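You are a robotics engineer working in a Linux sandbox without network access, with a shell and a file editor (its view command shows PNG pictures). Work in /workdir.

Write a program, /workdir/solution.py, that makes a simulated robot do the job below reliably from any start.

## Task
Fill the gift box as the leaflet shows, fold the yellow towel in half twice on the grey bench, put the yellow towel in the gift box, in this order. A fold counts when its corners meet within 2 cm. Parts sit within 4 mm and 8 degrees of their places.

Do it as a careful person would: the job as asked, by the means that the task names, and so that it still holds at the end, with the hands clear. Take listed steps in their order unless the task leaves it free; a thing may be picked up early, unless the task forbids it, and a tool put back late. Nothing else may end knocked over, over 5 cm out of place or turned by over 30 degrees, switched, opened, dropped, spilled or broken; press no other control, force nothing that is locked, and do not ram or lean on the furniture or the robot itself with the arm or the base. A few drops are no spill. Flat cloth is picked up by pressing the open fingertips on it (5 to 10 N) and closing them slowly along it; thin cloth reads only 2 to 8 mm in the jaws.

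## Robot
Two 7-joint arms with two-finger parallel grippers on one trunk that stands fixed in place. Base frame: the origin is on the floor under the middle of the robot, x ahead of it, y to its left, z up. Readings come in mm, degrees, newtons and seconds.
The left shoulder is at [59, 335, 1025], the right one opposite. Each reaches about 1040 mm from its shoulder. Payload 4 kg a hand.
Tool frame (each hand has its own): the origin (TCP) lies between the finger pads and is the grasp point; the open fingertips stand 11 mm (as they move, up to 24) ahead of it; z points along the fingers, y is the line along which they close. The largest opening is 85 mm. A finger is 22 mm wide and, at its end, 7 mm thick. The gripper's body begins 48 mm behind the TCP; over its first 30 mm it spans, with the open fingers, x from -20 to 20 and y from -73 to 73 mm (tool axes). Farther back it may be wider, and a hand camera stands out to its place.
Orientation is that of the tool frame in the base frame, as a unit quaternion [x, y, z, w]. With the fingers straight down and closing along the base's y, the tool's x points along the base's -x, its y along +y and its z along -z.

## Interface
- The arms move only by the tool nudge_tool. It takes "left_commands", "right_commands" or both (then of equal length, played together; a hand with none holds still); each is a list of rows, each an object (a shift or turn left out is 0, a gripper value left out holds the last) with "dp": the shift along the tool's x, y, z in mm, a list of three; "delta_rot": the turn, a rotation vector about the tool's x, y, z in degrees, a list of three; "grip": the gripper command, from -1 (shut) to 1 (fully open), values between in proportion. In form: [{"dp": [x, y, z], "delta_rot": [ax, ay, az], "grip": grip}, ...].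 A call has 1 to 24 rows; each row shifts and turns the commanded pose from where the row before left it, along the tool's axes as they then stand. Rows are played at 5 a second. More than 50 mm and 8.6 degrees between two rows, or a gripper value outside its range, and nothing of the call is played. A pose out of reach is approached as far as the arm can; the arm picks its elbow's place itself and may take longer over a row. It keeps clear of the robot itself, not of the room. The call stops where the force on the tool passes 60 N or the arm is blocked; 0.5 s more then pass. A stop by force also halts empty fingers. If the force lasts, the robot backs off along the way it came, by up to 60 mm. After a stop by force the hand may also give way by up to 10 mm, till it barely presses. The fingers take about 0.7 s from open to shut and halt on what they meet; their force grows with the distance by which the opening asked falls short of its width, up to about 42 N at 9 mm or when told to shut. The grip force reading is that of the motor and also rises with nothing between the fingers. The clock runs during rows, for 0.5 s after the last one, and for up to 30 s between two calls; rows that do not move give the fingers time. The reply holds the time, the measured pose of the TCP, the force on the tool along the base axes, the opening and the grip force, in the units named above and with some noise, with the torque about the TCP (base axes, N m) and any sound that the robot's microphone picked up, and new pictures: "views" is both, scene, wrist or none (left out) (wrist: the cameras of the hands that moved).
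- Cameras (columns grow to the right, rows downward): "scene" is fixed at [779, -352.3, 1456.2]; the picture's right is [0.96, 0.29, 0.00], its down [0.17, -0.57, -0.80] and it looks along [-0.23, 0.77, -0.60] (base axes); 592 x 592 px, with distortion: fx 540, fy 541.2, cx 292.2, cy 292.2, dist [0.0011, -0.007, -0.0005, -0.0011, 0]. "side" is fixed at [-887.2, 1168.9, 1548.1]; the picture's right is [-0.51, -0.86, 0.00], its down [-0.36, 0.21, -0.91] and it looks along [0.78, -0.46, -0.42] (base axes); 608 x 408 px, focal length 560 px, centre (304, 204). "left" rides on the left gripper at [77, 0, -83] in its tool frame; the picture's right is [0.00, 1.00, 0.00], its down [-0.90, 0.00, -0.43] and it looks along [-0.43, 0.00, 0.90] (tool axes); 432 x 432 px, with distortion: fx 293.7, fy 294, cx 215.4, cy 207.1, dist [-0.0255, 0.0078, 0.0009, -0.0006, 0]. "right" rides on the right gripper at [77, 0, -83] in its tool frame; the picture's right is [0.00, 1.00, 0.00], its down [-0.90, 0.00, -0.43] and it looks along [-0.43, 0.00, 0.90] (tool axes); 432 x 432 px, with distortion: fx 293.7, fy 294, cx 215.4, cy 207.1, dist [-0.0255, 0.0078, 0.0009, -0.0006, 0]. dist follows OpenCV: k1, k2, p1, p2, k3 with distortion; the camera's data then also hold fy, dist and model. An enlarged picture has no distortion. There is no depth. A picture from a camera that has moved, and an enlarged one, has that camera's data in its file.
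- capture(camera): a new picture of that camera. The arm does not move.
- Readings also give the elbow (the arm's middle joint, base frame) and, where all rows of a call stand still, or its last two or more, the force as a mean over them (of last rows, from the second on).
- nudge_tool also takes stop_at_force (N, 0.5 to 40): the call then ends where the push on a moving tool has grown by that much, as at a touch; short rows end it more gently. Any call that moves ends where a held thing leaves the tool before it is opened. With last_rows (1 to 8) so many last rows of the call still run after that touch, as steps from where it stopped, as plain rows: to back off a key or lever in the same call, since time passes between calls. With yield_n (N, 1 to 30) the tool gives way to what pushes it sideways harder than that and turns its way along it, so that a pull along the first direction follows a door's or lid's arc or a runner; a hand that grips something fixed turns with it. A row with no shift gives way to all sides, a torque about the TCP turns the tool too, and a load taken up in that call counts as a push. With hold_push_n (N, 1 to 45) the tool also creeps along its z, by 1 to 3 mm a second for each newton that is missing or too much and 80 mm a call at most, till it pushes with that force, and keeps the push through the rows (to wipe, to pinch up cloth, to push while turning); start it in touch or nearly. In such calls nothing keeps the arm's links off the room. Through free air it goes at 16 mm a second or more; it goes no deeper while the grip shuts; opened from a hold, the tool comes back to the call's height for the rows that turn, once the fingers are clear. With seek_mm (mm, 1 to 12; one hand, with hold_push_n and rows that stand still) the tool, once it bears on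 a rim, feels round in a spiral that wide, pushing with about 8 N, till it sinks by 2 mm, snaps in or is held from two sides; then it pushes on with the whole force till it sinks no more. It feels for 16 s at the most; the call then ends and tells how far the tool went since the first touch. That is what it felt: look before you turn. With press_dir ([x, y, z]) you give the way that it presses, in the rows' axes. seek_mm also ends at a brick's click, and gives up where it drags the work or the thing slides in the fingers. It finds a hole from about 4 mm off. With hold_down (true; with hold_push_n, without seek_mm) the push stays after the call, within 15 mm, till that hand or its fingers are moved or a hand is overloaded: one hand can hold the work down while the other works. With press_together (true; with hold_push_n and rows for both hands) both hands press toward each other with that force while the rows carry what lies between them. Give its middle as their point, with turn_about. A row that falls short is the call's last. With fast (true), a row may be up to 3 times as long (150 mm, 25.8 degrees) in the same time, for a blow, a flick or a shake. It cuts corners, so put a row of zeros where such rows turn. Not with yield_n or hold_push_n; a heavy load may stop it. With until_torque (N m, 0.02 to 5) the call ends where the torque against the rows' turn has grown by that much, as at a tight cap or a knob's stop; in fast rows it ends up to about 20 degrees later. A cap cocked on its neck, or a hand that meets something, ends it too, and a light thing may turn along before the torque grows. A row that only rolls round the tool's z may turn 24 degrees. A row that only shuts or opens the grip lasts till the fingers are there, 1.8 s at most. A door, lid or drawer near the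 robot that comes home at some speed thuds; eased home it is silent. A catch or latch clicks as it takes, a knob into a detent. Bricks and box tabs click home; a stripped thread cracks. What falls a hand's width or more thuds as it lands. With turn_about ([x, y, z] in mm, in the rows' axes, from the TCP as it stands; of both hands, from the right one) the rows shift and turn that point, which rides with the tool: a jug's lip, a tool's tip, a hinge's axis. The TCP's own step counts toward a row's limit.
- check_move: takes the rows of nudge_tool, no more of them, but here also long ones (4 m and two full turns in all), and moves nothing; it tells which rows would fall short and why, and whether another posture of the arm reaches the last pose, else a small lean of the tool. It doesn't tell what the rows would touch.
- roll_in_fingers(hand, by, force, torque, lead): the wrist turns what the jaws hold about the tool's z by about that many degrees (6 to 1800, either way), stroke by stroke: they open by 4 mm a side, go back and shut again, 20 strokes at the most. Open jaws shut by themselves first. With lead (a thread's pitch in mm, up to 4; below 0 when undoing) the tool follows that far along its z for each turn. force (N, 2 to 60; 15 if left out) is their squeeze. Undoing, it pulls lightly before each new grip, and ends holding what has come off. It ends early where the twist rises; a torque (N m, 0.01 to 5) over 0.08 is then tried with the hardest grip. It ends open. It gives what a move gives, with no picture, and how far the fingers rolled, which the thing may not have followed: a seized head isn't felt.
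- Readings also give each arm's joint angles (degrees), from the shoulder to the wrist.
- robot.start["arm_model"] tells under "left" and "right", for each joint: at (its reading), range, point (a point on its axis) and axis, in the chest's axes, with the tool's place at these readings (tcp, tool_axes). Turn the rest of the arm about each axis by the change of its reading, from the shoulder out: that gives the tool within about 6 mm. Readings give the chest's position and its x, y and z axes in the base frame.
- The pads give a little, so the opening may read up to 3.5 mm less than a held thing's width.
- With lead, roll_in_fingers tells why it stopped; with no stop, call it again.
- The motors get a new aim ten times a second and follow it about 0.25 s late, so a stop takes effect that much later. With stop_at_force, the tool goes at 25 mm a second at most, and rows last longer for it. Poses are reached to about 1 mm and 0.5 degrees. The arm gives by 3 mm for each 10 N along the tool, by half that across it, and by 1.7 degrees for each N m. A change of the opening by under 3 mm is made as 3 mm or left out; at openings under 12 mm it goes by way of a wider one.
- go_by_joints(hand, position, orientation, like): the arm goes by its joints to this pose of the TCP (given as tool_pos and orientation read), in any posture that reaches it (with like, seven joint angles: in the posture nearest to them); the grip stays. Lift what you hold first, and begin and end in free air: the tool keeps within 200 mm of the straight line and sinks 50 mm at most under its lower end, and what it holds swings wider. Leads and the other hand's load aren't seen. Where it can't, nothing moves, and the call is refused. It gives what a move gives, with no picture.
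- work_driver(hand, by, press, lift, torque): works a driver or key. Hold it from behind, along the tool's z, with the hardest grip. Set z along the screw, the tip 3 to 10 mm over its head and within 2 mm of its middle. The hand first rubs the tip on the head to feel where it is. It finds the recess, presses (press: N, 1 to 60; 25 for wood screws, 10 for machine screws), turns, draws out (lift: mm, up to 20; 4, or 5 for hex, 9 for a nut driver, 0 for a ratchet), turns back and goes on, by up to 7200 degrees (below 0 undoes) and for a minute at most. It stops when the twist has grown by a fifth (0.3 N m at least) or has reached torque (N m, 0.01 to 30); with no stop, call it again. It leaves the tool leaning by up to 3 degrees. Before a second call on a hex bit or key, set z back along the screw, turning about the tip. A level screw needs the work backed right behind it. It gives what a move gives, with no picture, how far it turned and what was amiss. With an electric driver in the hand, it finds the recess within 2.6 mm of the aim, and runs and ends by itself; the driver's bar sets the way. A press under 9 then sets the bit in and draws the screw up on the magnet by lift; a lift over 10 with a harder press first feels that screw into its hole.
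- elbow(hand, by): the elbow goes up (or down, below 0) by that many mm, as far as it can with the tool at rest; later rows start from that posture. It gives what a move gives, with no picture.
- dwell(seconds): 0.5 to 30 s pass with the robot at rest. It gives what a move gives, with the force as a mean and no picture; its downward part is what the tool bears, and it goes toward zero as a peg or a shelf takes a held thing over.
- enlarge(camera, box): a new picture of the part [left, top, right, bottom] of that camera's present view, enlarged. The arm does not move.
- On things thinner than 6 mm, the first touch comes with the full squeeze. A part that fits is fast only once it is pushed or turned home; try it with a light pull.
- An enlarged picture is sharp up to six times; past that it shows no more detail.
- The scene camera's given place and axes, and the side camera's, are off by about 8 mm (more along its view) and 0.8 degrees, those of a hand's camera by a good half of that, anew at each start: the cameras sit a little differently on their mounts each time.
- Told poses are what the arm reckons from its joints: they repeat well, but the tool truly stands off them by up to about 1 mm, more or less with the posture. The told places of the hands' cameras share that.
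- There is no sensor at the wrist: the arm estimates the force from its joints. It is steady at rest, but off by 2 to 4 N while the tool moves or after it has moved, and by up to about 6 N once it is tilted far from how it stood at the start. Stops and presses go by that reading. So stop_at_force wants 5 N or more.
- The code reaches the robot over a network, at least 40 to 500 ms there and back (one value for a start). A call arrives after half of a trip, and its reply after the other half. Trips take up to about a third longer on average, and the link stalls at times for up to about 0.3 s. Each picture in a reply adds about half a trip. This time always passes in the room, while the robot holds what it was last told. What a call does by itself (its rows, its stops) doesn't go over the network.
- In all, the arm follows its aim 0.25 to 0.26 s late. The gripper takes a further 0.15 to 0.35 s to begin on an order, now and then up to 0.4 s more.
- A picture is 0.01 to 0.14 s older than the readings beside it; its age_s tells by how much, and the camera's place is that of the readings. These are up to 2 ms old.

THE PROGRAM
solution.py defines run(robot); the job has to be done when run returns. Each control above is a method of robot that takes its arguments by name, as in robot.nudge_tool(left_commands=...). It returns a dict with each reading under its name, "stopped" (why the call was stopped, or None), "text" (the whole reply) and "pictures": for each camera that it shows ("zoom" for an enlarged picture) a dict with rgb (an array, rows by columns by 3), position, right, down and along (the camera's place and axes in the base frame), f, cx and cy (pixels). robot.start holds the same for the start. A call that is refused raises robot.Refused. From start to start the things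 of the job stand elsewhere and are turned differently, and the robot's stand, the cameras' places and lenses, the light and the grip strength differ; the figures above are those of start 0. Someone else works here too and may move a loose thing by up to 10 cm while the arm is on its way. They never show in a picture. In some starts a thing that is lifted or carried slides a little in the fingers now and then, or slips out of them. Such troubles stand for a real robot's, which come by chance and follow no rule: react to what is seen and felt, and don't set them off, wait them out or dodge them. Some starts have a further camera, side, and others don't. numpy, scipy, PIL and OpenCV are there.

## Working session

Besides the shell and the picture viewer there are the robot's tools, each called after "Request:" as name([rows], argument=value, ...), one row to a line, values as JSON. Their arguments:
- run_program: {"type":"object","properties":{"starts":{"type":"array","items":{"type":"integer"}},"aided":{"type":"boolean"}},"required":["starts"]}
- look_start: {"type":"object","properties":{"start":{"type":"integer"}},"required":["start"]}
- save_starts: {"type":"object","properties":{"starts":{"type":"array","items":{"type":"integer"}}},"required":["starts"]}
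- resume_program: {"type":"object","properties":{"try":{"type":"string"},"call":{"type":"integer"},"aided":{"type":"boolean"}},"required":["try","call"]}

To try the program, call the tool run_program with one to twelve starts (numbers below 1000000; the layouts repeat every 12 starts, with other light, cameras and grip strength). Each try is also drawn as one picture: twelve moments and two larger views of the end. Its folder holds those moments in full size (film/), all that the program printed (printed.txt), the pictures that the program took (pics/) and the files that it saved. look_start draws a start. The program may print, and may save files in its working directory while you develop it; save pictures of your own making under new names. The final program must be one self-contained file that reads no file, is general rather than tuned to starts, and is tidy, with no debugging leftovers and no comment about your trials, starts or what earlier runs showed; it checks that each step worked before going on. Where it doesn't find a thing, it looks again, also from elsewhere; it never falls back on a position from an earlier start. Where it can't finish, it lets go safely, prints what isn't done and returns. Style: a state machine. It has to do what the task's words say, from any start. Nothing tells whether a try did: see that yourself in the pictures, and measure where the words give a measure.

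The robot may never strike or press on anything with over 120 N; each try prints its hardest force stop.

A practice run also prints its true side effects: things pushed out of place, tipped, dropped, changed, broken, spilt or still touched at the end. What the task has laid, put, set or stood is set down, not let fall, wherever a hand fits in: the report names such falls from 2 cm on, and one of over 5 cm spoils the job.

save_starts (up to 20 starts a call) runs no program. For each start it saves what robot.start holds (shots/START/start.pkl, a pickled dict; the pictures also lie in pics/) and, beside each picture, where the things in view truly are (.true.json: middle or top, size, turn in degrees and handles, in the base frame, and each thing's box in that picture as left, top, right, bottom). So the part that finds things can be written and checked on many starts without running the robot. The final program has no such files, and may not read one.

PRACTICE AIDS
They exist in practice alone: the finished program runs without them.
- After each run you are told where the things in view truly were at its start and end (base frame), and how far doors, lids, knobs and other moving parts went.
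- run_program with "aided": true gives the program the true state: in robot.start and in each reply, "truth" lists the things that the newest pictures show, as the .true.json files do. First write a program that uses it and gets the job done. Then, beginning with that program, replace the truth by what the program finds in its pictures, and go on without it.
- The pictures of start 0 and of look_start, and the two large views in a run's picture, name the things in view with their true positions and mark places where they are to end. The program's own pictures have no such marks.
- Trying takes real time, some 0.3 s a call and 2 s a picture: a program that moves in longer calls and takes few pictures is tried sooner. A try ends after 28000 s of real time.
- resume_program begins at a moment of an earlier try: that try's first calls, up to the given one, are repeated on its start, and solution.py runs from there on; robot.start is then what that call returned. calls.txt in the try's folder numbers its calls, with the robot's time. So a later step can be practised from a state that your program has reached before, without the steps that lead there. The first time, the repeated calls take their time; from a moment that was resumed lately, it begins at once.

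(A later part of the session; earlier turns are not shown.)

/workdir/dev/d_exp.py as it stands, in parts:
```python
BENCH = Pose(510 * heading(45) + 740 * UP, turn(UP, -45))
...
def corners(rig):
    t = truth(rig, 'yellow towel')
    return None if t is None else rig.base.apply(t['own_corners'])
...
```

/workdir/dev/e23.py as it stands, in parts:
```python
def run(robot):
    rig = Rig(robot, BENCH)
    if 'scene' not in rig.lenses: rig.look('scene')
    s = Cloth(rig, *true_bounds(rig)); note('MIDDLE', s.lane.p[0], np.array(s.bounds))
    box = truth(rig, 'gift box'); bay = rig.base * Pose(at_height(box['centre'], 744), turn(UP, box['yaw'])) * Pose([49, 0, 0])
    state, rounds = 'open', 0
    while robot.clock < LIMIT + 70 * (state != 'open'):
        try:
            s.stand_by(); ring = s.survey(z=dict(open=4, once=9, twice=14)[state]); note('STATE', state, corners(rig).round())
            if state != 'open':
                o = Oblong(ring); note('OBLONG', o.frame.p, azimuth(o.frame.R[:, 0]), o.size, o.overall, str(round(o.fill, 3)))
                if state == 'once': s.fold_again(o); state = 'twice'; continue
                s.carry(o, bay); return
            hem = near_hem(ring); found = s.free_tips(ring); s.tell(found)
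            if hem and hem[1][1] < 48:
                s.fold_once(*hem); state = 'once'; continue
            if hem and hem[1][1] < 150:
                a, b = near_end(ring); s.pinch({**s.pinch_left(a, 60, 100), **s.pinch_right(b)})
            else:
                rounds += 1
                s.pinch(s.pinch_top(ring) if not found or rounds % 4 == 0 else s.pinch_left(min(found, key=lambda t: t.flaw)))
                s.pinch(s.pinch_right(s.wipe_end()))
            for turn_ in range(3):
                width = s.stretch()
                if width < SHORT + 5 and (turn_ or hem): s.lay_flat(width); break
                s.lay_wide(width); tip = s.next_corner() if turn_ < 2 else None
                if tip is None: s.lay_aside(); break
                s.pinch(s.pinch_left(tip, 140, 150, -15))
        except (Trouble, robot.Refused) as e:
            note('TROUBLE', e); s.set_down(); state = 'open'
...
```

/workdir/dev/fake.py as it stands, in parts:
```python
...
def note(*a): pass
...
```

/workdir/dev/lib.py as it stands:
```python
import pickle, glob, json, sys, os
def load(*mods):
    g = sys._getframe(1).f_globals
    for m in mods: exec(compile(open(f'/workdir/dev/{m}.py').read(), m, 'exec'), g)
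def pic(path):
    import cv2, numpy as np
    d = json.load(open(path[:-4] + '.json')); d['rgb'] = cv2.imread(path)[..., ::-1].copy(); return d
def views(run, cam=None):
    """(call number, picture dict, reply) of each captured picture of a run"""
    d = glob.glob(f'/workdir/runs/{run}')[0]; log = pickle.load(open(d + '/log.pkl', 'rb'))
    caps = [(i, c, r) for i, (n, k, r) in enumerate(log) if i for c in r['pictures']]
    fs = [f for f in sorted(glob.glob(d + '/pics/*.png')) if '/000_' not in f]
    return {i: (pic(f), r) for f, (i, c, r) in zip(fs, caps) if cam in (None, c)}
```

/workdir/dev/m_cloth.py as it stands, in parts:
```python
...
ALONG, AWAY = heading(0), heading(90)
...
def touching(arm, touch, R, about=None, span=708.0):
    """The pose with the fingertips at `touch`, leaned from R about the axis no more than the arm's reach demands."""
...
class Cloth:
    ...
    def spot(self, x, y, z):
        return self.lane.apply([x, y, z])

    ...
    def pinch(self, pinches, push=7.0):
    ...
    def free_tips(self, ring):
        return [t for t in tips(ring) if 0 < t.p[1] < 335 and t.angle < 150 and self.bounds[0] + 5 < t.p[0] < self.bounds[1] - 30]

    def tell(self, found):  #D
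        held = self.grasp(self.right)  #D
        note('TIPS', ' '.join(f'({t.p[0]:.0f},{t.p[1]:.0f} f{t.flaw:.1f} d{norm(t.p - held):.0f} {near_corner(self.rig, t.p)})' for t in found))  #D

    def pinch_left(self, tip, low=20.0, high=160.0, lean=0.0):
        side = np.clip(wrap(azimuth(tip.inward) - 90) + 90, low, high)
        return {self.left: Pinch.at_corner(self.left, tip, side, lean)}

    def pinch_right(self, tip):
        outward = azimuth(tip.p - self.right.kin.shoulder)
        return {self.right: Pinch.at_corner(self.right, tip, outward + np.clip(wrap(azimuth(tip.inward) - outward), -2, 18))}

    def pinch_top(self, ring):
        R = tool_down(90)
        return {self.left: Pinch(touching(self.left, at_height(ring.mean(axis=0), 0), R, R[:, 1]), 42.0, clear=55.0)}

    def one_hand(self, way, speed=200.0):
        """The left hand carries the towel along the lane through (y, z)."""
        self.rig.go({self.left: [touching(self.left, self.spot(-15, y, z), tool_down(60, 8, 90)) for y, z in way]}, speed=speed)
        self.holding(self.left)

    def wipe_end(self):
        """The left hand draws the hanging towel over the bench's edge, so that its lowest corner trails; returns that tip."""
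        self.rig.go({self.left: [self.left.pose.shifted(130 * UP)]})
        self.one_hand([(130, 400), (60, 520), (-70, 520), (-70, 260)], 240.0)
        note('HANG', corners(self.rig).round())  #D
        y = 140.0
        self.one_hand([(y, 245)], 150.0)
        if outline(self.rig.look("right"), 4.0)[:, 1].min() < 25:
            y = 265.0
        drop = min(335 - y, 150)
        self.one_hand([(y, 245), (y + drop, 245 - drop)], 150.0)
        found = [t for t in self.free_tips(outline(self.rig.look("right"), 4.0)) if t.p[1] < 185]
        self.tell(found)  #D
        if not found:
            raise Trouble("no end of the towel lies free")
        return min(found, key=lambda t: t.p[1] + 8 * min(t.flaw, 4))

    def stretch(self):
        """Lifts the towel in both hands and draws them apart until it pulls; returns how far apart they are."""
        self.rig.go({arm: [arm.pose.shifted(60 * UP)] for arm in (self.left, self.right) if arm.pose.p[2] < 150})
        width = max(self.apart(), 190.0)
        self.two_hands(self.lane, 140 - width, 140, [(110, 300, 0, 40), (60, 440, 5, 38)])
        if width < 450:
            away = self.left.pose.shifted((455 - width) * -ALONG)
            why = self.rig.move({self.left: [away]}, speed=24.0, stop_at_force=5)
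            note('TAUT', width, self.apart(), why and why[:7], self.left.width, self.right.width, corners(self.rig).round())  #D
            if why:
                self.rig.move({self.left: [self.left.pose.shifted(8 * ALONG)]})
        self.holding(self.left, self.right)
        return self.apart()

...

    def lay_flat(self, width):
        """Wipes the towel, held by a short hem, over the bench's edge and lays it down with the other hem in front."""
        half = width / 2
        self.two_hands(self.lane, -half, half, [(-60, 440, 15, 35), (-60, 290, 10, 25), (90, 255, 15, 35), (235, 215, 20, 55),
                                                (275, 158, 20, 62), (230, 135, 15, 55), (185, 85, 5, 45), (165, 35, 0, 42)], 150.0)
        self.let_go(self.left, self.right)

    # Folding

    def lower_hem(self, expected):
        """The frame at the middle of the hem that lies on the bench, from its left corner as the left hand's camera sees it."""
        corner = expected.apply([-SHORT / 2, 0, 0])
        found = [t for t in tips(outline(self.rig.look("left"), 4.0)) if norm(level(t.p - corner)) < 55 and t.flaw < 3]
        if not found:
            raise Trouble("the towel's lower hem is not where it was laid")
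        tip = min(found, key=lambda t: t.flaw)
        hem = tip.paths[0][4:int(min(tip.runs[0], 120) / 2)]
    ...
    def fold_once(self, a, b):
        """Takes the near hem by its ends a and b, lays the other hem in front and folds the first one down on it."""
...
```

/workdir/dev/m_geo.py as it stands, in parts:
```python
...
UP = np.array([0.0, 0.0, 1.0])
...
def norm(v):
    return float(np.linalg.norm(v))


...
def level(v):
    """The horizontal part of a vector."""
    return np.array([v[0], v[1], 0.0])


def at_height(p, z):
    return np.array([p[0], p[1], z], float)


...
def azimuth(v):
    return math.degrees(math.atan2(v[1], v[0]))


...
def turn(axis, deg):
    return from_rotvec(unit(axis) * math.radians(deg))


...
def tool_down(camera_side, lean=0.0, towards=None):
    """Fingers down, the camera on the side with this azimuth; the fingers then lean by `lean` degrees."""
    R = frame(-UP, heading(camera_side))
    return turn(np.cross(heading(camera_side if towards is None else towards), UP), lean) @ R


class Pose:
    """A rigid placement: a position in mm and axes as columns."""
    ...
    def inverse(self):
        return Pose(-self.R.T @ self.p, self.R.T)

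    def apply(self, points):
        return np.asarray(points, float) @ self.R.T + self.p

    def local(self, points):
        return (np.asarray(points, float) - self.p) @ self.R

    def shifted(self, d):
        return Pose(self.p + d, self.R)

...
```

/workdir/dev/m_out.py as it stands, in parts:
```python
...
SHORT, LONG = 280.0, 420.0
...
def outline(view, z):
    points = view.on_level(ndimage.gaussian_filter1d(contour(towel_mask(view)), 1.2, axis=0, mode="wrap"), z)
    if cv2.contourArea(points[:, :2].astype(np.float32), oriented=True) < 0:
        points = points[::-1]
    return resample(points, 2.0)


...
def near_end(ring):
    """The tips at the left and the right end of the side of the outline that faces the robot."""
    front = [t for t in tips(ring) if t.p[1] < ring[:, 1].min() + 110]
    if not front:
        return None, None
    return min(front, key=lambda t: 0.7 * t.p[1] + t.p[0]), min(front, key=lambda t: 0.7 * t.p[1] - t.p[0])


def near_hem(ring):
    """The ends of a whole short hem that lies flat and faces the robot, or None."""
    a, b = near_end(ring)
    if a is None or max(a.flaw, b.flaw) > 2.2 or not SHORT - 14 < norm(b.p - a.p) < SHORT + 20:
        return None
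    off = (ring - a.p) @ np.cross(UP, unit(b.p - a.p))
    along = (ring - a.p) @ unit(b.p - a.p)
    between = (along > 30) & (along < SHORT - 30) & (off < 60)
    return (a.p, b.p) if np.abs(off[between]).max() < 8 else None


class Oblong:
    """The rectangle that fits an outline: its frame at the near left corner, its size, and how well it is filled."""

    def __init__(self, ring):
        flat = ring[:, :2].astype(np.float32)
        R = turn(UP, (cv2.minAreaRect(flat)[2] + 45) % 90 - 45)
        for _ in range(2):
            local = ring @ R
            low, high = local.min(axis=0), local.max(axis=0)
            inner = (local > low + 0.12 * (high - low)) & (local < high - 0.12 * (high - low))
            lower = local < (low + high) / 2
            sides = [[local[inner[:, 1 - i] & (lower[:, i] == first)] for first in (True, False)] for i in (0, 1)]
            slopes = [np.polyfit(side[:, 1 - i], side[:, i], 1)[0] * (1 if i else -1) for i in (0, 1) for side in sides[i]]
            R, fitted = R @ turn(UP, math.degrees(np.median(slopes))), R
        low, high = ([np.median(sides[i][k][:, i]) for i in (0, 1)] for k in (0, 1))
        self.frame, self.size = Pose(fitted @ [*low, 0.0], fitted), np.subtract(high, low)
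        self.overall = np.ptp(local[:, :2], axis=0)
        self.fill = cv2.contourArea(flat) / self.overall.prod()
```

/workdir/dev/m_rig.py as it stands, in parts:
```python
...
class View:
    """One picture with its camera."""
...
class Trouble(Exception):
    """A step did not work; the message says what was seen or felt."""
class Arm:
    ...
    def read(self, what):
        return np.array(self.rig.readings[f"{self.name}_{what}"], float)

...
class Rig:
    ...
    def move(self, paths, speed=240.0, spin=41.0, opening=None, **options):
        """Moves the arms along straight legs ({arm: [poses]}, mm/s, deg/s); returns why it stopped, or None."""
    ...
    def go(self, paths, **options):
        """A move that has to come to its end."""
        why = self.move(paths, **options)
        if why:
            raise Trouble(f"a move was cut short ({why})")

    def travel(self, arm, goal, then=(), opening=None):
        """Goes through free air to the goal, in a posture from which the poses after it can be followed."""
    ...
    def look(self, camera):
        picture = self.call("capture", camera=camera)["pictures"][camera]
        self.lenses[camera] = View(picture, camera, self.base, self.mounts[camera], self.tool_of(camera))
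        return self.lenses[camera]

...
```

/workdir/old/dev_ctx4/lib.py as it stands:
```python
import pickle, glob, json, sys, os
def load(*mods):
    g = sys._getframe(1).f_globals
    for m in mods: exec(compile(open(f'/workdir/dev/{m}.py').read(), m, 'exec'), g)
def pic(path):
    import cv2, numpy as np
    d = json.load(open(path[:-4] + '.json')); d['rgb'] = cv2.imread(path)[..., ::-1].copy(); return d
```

View /workdir/v/a.png

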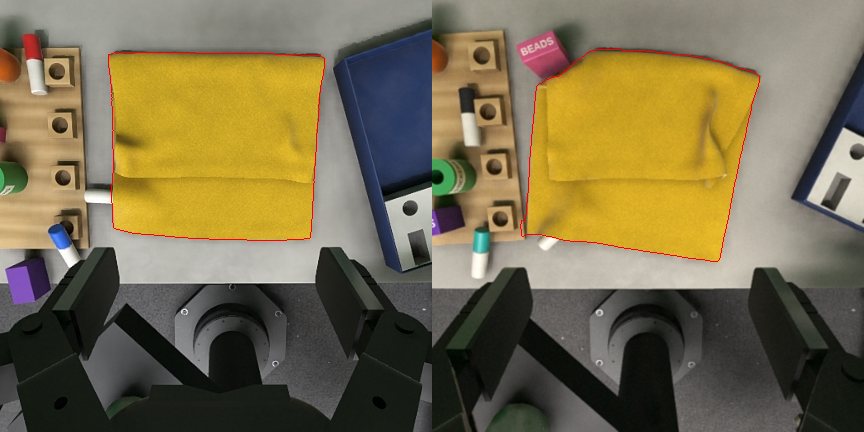

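```bash
cd /workdir/dev; python3 - <<'E'
s=open('m_out.py').read()
a=s.index('def near_hem'); b=s.index('class Oblong')
s=s[:a]+'''def near_hem(ring):
    """The ends of a whole short hem that lies flat and faces the robot, or None."""
    a, b = near_end(ring)
    if a is None or not SHORT - 20 < norm(b.p - a.p) < SHORT + 25:
        return None
    hem = Pose(a.p, turn(UP, azimuth(b.p - a.p)))
    x, y, _ = hem.local(ring).T
    front = (x > 20) & (x < SHORT - 20) & (y < 50)
    sides = [(y > 15) & (y < 80) & (np.abs(x - end) < 60) for end in (0, SHORT)]
    if min(side.sum() for side in sides) < 15 or np.ptp(y[front]) > 14 or max(np.ptp(x[side]) for side in sides) > 20:
        return None
    slope, start = np.polyfit(x[front], y[front], 1)
    ends = [np.median(x[side & (y < 45)]) for side in sides]
    return [hem.apply([end, start + slope * end, 0]) for end in ends] if abs(ends[1] - ends[0] - SHORT) < 14 else None


'''+s[b:]
open('m_out.py','w').write(s)
s=open('m_cloth.py').read()
a=s.index('    def wipe_end'); b=s.index('    def stretch')
s=s[:a]+'''    def wipe_end(self, short):
        """The left hand draws the hanging towel over the bench's edge, so that its lowest corner trails; returns that tip."""
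        self.rig.go({self.left: [self.left.pose.shifted(130 * UP)]})
        self.one_hand([(130, 400), (60, 520), (-70, 520), (-70, 170)], 240.0)
        note('HANG', corners(self.rig).round())  #D
        for stage in [(150, 130), (200, 170), (255, 200), (335, 200)][0 if short else 1:]:
            self.one_hand([stage], 160.0)
            ring = outline(self.rig.look("right"), 4.0)
            if ring[:, 1].min() > 12:
                break
        found = [t for t in self.free_tips(ring) if t.p[1] < min(ring[:, 1].min() + 30, 185)]
        self.tell(found)  #D
        if not found:
            raise Trouble("no end of the towel lies free")
        return min(found, key=lambda t: t.p[1] + 5 * min(t.flaw, 4))

'''+s[b:]
s=s.replace("if 0 < t.p[1] < 335 and t.angle","if -10 < t.p[1] < 335 and t.angle")
s=s.replace("(275, 158, 20, 62), (230, 135, 15, 55), (185, 85, 5, 45), (165, 35, 0, 42)","(270, 155, 20, 62), (230, 135, 15, 55), (185, 85, 5, 45), (170, 35, 0, 42)")
s=s.replace('''    # Folding
''','''    def slide(self, spot, shift):
        """The left hand's shut fingertips press on the towel and draw it over the bench."""
        arm, R = self.left, tool_down(90)
        pose = touching(arm, at_height(spot, 0), R)
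        self.rig.travel(arm, pose.shifted(60 * UP), [pose], opening=20.0)
        self.rig.go({arm: [pose.shifted(35 * UP)]})
        self.rig.move({arm: [pose.shifted(-3 * UP)]}, speed=25.0, stop_at_force=5)
        self.rig.move({arm: [arm.pose.shifted(shift)]}, speed=50.0, hold_push_n=4)
        self.rig.move({arm: [arm.pose.shifted(70 * UP)]})

    # Folding
''')
open('m_cloth.py','w').write(s)
s=open('e23.py').read()
a=s.index("            if hem and hem[1][1] < 48"); b=s.index("            for turn_")
s=s[:a]+'''            if hem:
                note('HEM', np.array(hem))
                if hem[1][1] < 42: s.fold_once(*hem); state = 'once'
                else:
                    mid = (hem[0] + hem[1]) / 2; s.slide(mid + 35 * AWAY, level(s.spot(0, 22, 0) - at_height([mid[0], hem[1][1]], 0)))
                continue
            rounds += 1; top = not found or rounds % 4 == 0
            s.pinch(s.pinch_top(ring) if top else s.pinch_left(min(found, key=lambda t: t.flaw)))
            s.pinch(s.pinch_right(s.wipe_end(top)))
'''+s[b:]
s=s.replace("(turn_ or hem)","turn_")
open('e23.py','w').write(s)
E
python3 - <<'E'
from lib import *
load('m_geo','m_kin','m_rig','d_exp','m_out')
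for run,n in (('027_start4',44),('027_start3',74),('027_start10',43)):
    p,r=views(run)[n]; v=View(p,'left',BENCH.inverse(),np.zeros(6)); ring=outline(v,4); print(near_hem(ring))
E
cd ..; dev/mk m_out.py m_cloth.py e23.py
```

```text
[array([-203.81152135,   67.23134092,    4.        ]), array([71.9584935 , 55.82111938,  4.        ])]
[array([-175.08142013,   70.61886773,    4.        ]), array([97.51606477, 27.52450105,  4.        ])]
None
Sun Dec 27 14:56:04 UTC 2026
```

Request:
run_program(starts=[1,5,6,8,10,11], aided=true)

```text
start 1: the program ran to its end; ended at 240 s after 100 calls; force stops 0; side effects: none; picture: runs/028_start1/film.png
truly, at the start (base frame, mm): gift box middle [783.0, 183.0, 758.0], turned -46.0 degrees; orange souvenir cup middle [462.0, 789.0, 760.0], turned -38.0 degrees; green sticker roll middle [330.0, 659.0, 772.0], turned 119.0 degrees; purple pin box middle [298.0, 603.0, 774.0], turned 140.0 degrees; pink bead box middle [378.0, 694.0, 779.0], turned -62.0 degrees; red face paint stick middle [367.0, 776.0, 775.0], turned -134.0 degrees; blue face paint stick middle [188.0, 590.0, 775.0], turned 135.0 degrees; black face paint stick middle [373.0, 600.0, 784.0], turned -135.0 degrees; teal face paint stick middle [290.0, 468.0, 775.0], turned -145.0 degrees; yellow towel middle [572.0, 416.0, 771.0], its own corners [[503.0, 330.0, 743.0], [582.0, 407.0, 743.0], [622.0, 511.0, 753.0], [535.0, 372.0, 808.0]], 17% lying open; grey bench top [948.0, 325.0, 740.0], turned -45.0 degrees; gift box top [817.0, 148.0, 744.0], turned -46.0 degrees; keepsake board middle [343.0, 633.0, 751.0], turned -45.0 degrees; leaflet middle [766.0, 615.0, 873.0], turned -48.0 degrees
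truly, at the end (base frame, mm): gift box middle [783.0, 183.0, 758.0], turned -46.0 degrees; orange souvenir cup middle [462.0, 789.0, 760.0], turned -38.0 degrees; green sticker roll middle [330.0, 659.0, 772.0], turned 119.0 degrees; purple pin box middle [298.0, 603.0, 774.0], turned 140.0 degrees; pink bead box middle [412.0, 665.0, 768.0], turned -135.0 degrees; red face paint stick middle [367.0, 776.0, 775.0], turned -134.0 degrees; blue face paint stick middle [188.0, 590.0, 775.0], turned 135.0 degrees; black face paint stick middle [378.0, 618.0, 772.0], turned 153.0 degrees; teal face paint stick middle [313.0, 495.0, 750.0], turned 134.0 degrees; yellow towel middle [826.0, 136.0, 757.0], its own corners [[711.0, 111.0, 766.0], [696.0, 135.0, 747.0], [710.0, 106.0, 747.0], [716.0, 135.0, 747.0]], 28% lying open; grey bench top [948.0, 325.0, 740.0], turned -45.0 degrees; gift box top [817.0, 148.0, 744.0], turned -46.0 degrees

start 5: the program ran to its end; ended at 203 s after 89 calls; force stops 0; side effects: none; picture: runs/028_start5/film.png
truly, at the start (base frame, mm): gift box middle [774.0, 241.0, 758.0], turned 144.0 degrees; orange souvenir cup middle [335.0, 862.0, 760.0], turned 52.0 degrees; green sticker roll middle [252.0, 726.0, 772.0], turned -12.0 degrees; purple pin box middle [291.0, 532.0, 765.0], turned 38.0 degrees; pink bead box middle [393.0, 779.0, 779.0], turned 42.0 degrees; red face paint stick middle [262.0, 569.0, 784.0], turned 147.0 degrees; blue face paint stick middle [204.0, 655.0, 784.0], turned -140.0 degrees; black face paint stick middle [310.0, 677.0, 784.0], turned -172.0 degrees; teal face paint stick middle [282.0, 649.0, 784.0], turned 12.0 degrees; yellow towel middle [596.0, 437.0, 770.0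], its own corners [[531.0, 349.0, 744.0], [603.0, 428.0, 742.0], [640.0, 538.0, 753.0], [564.0, 382.0, 802.0]], 17% lying open; grey bench top [912.0, 361.0, 740.0], turned -45.0 degrees; gift box top [735.0, 270.0, 744.0], turned 144.0 degrees; keepsake board middle [320.0, 703.0, 751.0], turned -49.0 degrees
truly, at the end (base frame, mm): gift box middle [774.0, 241.0, 758.0], turned 144.0 degrees; orange souvenir cup middle [335.0, 862.0, 760.0], turned 52.0 degrees; green sticker roll middle [252.0, 726.0, 772.0], turned -12.0 degrees; purple pin box middle [288.0, 536.0, 765.0], turned 39.0 degrees; pink bead box middle [393.0, 779.0, 779.0], turned 42.0 degrees; red face paint stick middle [262.0, 569.0, 784.0], turned 147.0 degrees; blue face paint stick middle [204.0, 655.0, 784.0], turned -140.0 degrees; black face paint stick middle [327.0, 685.0, 758.0], turned 67.0 degrees; teal face paint stick middle [282.0, 649.0, 784.0], turned 12.0 degrees; yellow towel middle [519.0, 485.0, 754.0], its own corners [[528.0, 357.0, 743.0], [554.0, 371.0, 747.0], [411.0, 553.0, 747.0], [338.0, 460.0, 743.0]], 44% lying open; grey bench top [912.0, 361.0, 740.0], turned -45.0 degrees; gift box top [735.0, 270.0, 744.0], turned 144.0 degrees; keepsake board middle [320.0, 703.0, 751.0], turned -49.0 degrees; leaflet middle [810.0, 646.0, 873.0], turned -37.0 degrees

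start 6: the program ran to its end; ended at 192 s after 78 calls; force stops 0; side effects: none; picture: runs/028_start6/film.png
truly, at the start (base frame, mm): gift box middle [789.0, 216.0, 758.0], turned -25.0 degrees; orange souvenir cup middle [339.0, 776.0, 780.0], turned -46.0 degrees; green sticker roll middle [250.0, 517.0, 769.0], turned -98.0 degrees; purple pin box middle [160.0, 648.0, 769.0], turned 123.0 degrees; pink bead box middle [252.0, 732.0, 770.0], turned -144.0 degrees; red face paint stick middle [354.0, 596.0, 775.0], turned -43.0 degrees; blue face paint stick middle [387.0, 803.0, 775.0], turned 23.0 degrees; black face paint stick middle [206.0, 610.0, 784.0], turned 1.0 degrees; teal face paint stick middle [270.0, 652.0, 784.0], turned 172.0 degrees; yellow towel middle [574.0, 469.0, 771.0], its own corners [[502.0, 385.0, 743.0], [583.0, 461.0, 742.0], [628.0, 563.0, 753.0], [544.0, 427.0, 815.0]], 17% lying open; grey bench top [912.0, 361.0, 740.0], turned -45.0 degrees; gift box top [833.0, 195.0, 744.0], turned -25.0 degrees; keepsake board middle [308.0, 668.0, 751.0], turned -45.0 degrees
truly, at the end (base frame, mm): gift box middle [789.0, 216.0, 758.0], turned -25.0 degrees; orange souvenir cup middle [339.0, 776.0, 780.0], turned -46.0 degrees; green sticker roll middle [250.0, 517.0, 769.0], turned -98.0 degrees; purple pin box middle [160.0, 648.0, 769.0], turned 123.0 degrees; pink bead box middle [252.0, 732.0, 770.0], turned -144.0 degrees; red face paint stick middle [354.0, 596.0, 775.0], turned -43.0 degrees; blue face paint stick middle [387.0, 803.0, 775.0], turned 23.0 degrees; black face paint stick middle [206.0, 610.0, 784.0], turned 1.0 degrees; teal face paint stick middle [270.0, 652.0, 784.0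], turned 172.0 degrees; yellow towel middle [495.0, 444.0, 755.0], its own corners [[516.0, 498.0, 754.0], [363.0, 329.0, 739.0], [515.0, 340.0, 743.0], [531.0, 458.0, 819.0]], 30% lying open; grey bench top [912.0, 361.0, 740.0], turned -45.0 degrees; gift box top [833.0, 195.0, 744.0], turned -25.0 degrees; keepsake board middle [308.0, 668.0, 751.0], turned -45.0 degrees; leaflet middle [789.0, 671.0, 873.0], turned -45.0 degrees

start 8: the program ran to its end; ended at 174 s after 81 calls; force stops 0; side effects: none; picture: runs/028_start8/film.png
truly, at the start (base frame, mm): gift box middle [751.0, 259.0, 758.0], turned -46.0 degrees; orange souvenir cup middle [234.0, 788.0, 780.0], turned 53.0 degrees; green sticker roll middle [223.0, 612.0, 767.0], turned -132.0 degrees; purple pin box middle [62.0, 738.0, 755.0], turned 28.0 degrees; pink bead box middle [412.0, 775.0, 750.0], turned -128.0 degrees; red face paint stick middle [292.0, 803.0, 784.0], turned -46.0 degrees; blue face paint stick middle [151.0, 659.0, 784.0], turned -165.0 degrees; black face paint stick middle [273.0, 844.0, 784.0], turned 166.0 degrees; teal face paint stick middle [165.0, 761.0, 784.0], turned 3.0 degrees; yellow towel middle [505.0, 584.0, 770.0], its own corners [[443.0, 493.0, 743.0], [511.0, 575.0, 742.0], [542.0, 687.0, 759.0], [481.0, 528.0, 803.0]], 17% lying open; grey bench top [841.0, 431.0, 740.0], turned -45.0 degrees; gift box top [785.0, 223.0, 744.0], turned -46.0 degrees; keepsake board middle [232.0, 744.0, 751.0], turned -45.0 degrees
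truly, at the end (base frame, mm): gift box middle [751.0, 259.0, 758.0], turned -46.0 degrees; orange souvenir cup middle [234.0, 788.0, 780.0], turned 53.0 degrees; green sticker roll middle [223.0, 612.0, 767.0], turned -132.0 degrees; purple pin box middle [62.0, 738.0, 755.0], turned 28.0 degrees; pink bead box middle [412.0, 775.0, 750.0], turned -128.0 degrees; red face paint stick middle [292.0, 803.0, 784.0], turned -46.0 degrees; blue face paint stick middle [151.0, 659.0, 784.0], turned -165.0 degrees; black face paint stick middle [273.0, 844.0, 784.0], turned 166.0 degrees; teal face paint stick middle [165.0, 761.0, 784.0], turned 3.0 degrees; yellow towel middle [583.0, 493.0, 759.0], its own corners [[421.0, 610.0, 748.0], [722.0, 436.0, 779.0], [588.0, 412.0, 765.0], [499.0, 556.0, 743.0]], 31% lying open; grey bench top [841.0, 431.0, 740.0], turned -45.0 degrees; gift box top [785.0, 223.0, 744.0], turned -46.0 degrees; leaflet middle [762.0, 661.0, 873.0], turned -49.0 degrees
truly, parts that move: teal mailer front wall turns from 90 (shut) to 0 (open) degrees: 0 at the start, 0 to 0 on the way, 0 at the end

start 10: the program ran to its end; ended at 244 s after 108 calls; force stops 0; side effects: none; picture: runs/028_start10/film.png
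truly, at the start (base frame, mm): gift box middle [808.0, 240.0, 758.0], turned 45.0 degrees; orange souvenir cup middle [256.0, 867.0, 760.0], turned 40.0 degrees; green sticker roll middle [230.0, 715.0, 772.0], turned -43.0 degrees; purple pin box middle [277.0, 582.0, 769.0], turned -12.0 degrees; pink bead box middle [276.0, 765.0, 779.0], turned -43.0 degrees; red face paint stick middle [233.0, 647.0, 784.0], turned 26.0 degrees; blue face paint stick middle [314.0, 684.0, 784.0], turned 42.0 degrees; black face paint stick middle [279.0, 480.0, 775.0], turned 17.0 degrees; teal face paint stick middle [139.0, 621.0, 775.0], turned 68.0 degrees; yellow towel middle [487.0, 526.0, 766.0], its own corners [[408.0, 451.0, 743.0], [499.0, 510.0, 743.0], [544.0, 625.0, 743.0], [431.0, 536.0, 803.0]], 23% lying open; grey bench top [877.0, 396.0, 740.0], turned -45.0 degrees; gift box top [843.0, 275.0, 744.0], turned 45.0 degrees; keepsake board middle [279.0, 717.0, 751.0], turned -43.0 degrees
truly, at the end (base frame, mm): gift box middle [808.0, 240.0, 758.0], turned 45.0 degrees; orange souvenir cup middle [256.0, 867.0, 760.0], turned 40.0 degrees; green sticker roll middle [230.0, 715.0, 772.0], turned -43.0 degrees; purple pin box middle [277.0, 582.0, 769.0], turned -12.0 degrees; pink bead box middle [276.0, 765.0, 779.0], turned -43.0 degrees; red face paint stick middle [233.0, 647.0, 784.0], turned 26.0 degrees; blue face paint stick middle [314.0, 684.0, 784.0], turned 42.0 degrees; black face paint stick middle [296.0, 523.0, 750.0], turned -46.0 degrees; teal face paint stick middle [139.0, 621.0, 775.0], turned 68.0 degrees; yellow towel middle [523.0, 454.0, 746.0], its own corners [[418.0, 517.0, 748.0], [318.0, 483.0, 744.0], [481.0, 257.0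, 744.0], [596.0, 325.0, 743.0]], 65% lying open; grey bench top [877.0, 396.0, 740.0], turned -45.0 degrees; gift box top [843.0, 275.0, 744.0], turned 45.0 degrees; keepsake board middle [279.0, 717.0, 751.0], turned -43.0 degrees; leaflet middle [753.0, 679.0, 873.0], turned -43.0 degrees
truly, parts that move: teal mailer front wall turns from 90 (shut) to 0 (open) degrees: 0 at the start, 0 to 0 on the way, 0 at the end; teal mailer right front ear turns from 90 (shut) to 0 (open) degrees: -0 at the start, -0 to -0 on the way, -0 at the end

start 11: the program ran to its end; ended at 191 s after 85 calls; force stops 0; side effects: none; picture: runs/028_start11/film.png
truly, at the start (base frame, mm): gift box middle [779.0, 220.0, 758.0], turned -64.0 degrees; orange souvenir cup middle [392.0, 849.0, 760.0], turned -36.0 degrees; green sticker roll middle [289.0, 659.0, 772.0], turned 95.0 degrees; purple pin box middle [184.0, 628.0, 774.0], turned 23.0 degrees; pink bead box middle [306.0, 739.0, 779.0], turned 66.0 degrees; red face paint stick middle [282.0, 524.0, 775.0], turned 168.0 degrees; blue face paint stick middle [227.0, 738.0, 749.0], turned -135.0 degrees; black face paint stick middle [339.0, 587.0, 775.0], turned 5.0 degrees; teal face paint stick middle [198.0, 572.0, 775.0], turned -67.0 degrees; yellow towel middle [626.0, 504.0, 764.0], its own corners [[586.0, 402.0, 743.0], [643.0, 500.0, 743.0], [635.0, 616.0, 743.0], [537.0, 401.0, 743.0]], 26% lying open; grey bench top [912.0, 361.0, 740.0], turned -45.0 degrees; gift box top [801.0, 176.0, 744.0], turned -64.0 degrees; keepsake board middle [308.0, 668.0, 751.0], turned -45.0 degrees
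truly, at the end (base frame, mm): gift box middle [779.0, 220.0, 758.0], turned -64.0 degrees; orange souvenir cup middle [392.0, 849.0, 760.0], turned -36.0 degrees; green sticker roll middle [289.0, 659.0, 772.0], turned 95.0 degrees; purple pin box middle [184.0, 628.0, 774.0], turned 23.0 degrees; pink bead box middle [306.0, 739.0, 779.0], turned 66.0 degrees; red face paint stick middle [302.0, 548.0, 750.0], turned 129.0 degrees; blue face paint stick middle [227.0, 738.0, 749.0], turned -135.0 degrees; black face paint stick middle [353.0, 492.0, 750.0], turned -60.0 degrees; teal face paint stick middle [198.0, 572.0, 775.0], turned -67.0 degrees; yellow towel middle [821.0, 160.0, 760.0], its own corners [[706.0, 197.0, 747.0], [697.0, 181.0, 761.0], [702.0, 155.0, 751.0], [723.0, 181.0, 747.0]], 26% lying open; grey bench top [912.0, 361.0, 740.0], turned -45.0 degrees; gift box top [801.0, 176.0, 744.0], turned -64.0 degrees
```

```bash
cd /workdir; ls; ls dev; wc -l dev/*.py solution.py
```

```text
__pycache__
dev
old
pics
runs
shots
solution.py
start0
v
cl
d_exp.py
d_rec.py
e20.py
e21.py
e22.py
e23.py
fake.py
lg
lib.py
m_cloth.py
m_geo.py
m_kin.py
m_out.py
m_rig.py
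mk
mont.py
pk
t_drift.py
t_f.py
t_lay.py
t_ne.py
t_p.py
    19 dev/d_exp.py
    40 dev/d_rec.py
    18 dev/e20.py
    22 dev/e21.py
    29 dev/e22.py
    32 dev/e23.py
    36 dev/fake.py
    13 dev/lib.py
   311 dev/m_cloth.py
   106 dev/m_geo.py
   100 dev/m_kin.py
   128 dev/m_out.py
   211 dev/m_rig.py
    15 dev/mont.py
    13 dev/t_drift.py
    18 dev/t_f.py
    17 dev/t_lay.py
    15 dev/t_ne.py
    12 dev/t_p.py
   947 solution.py
  2102 total
```

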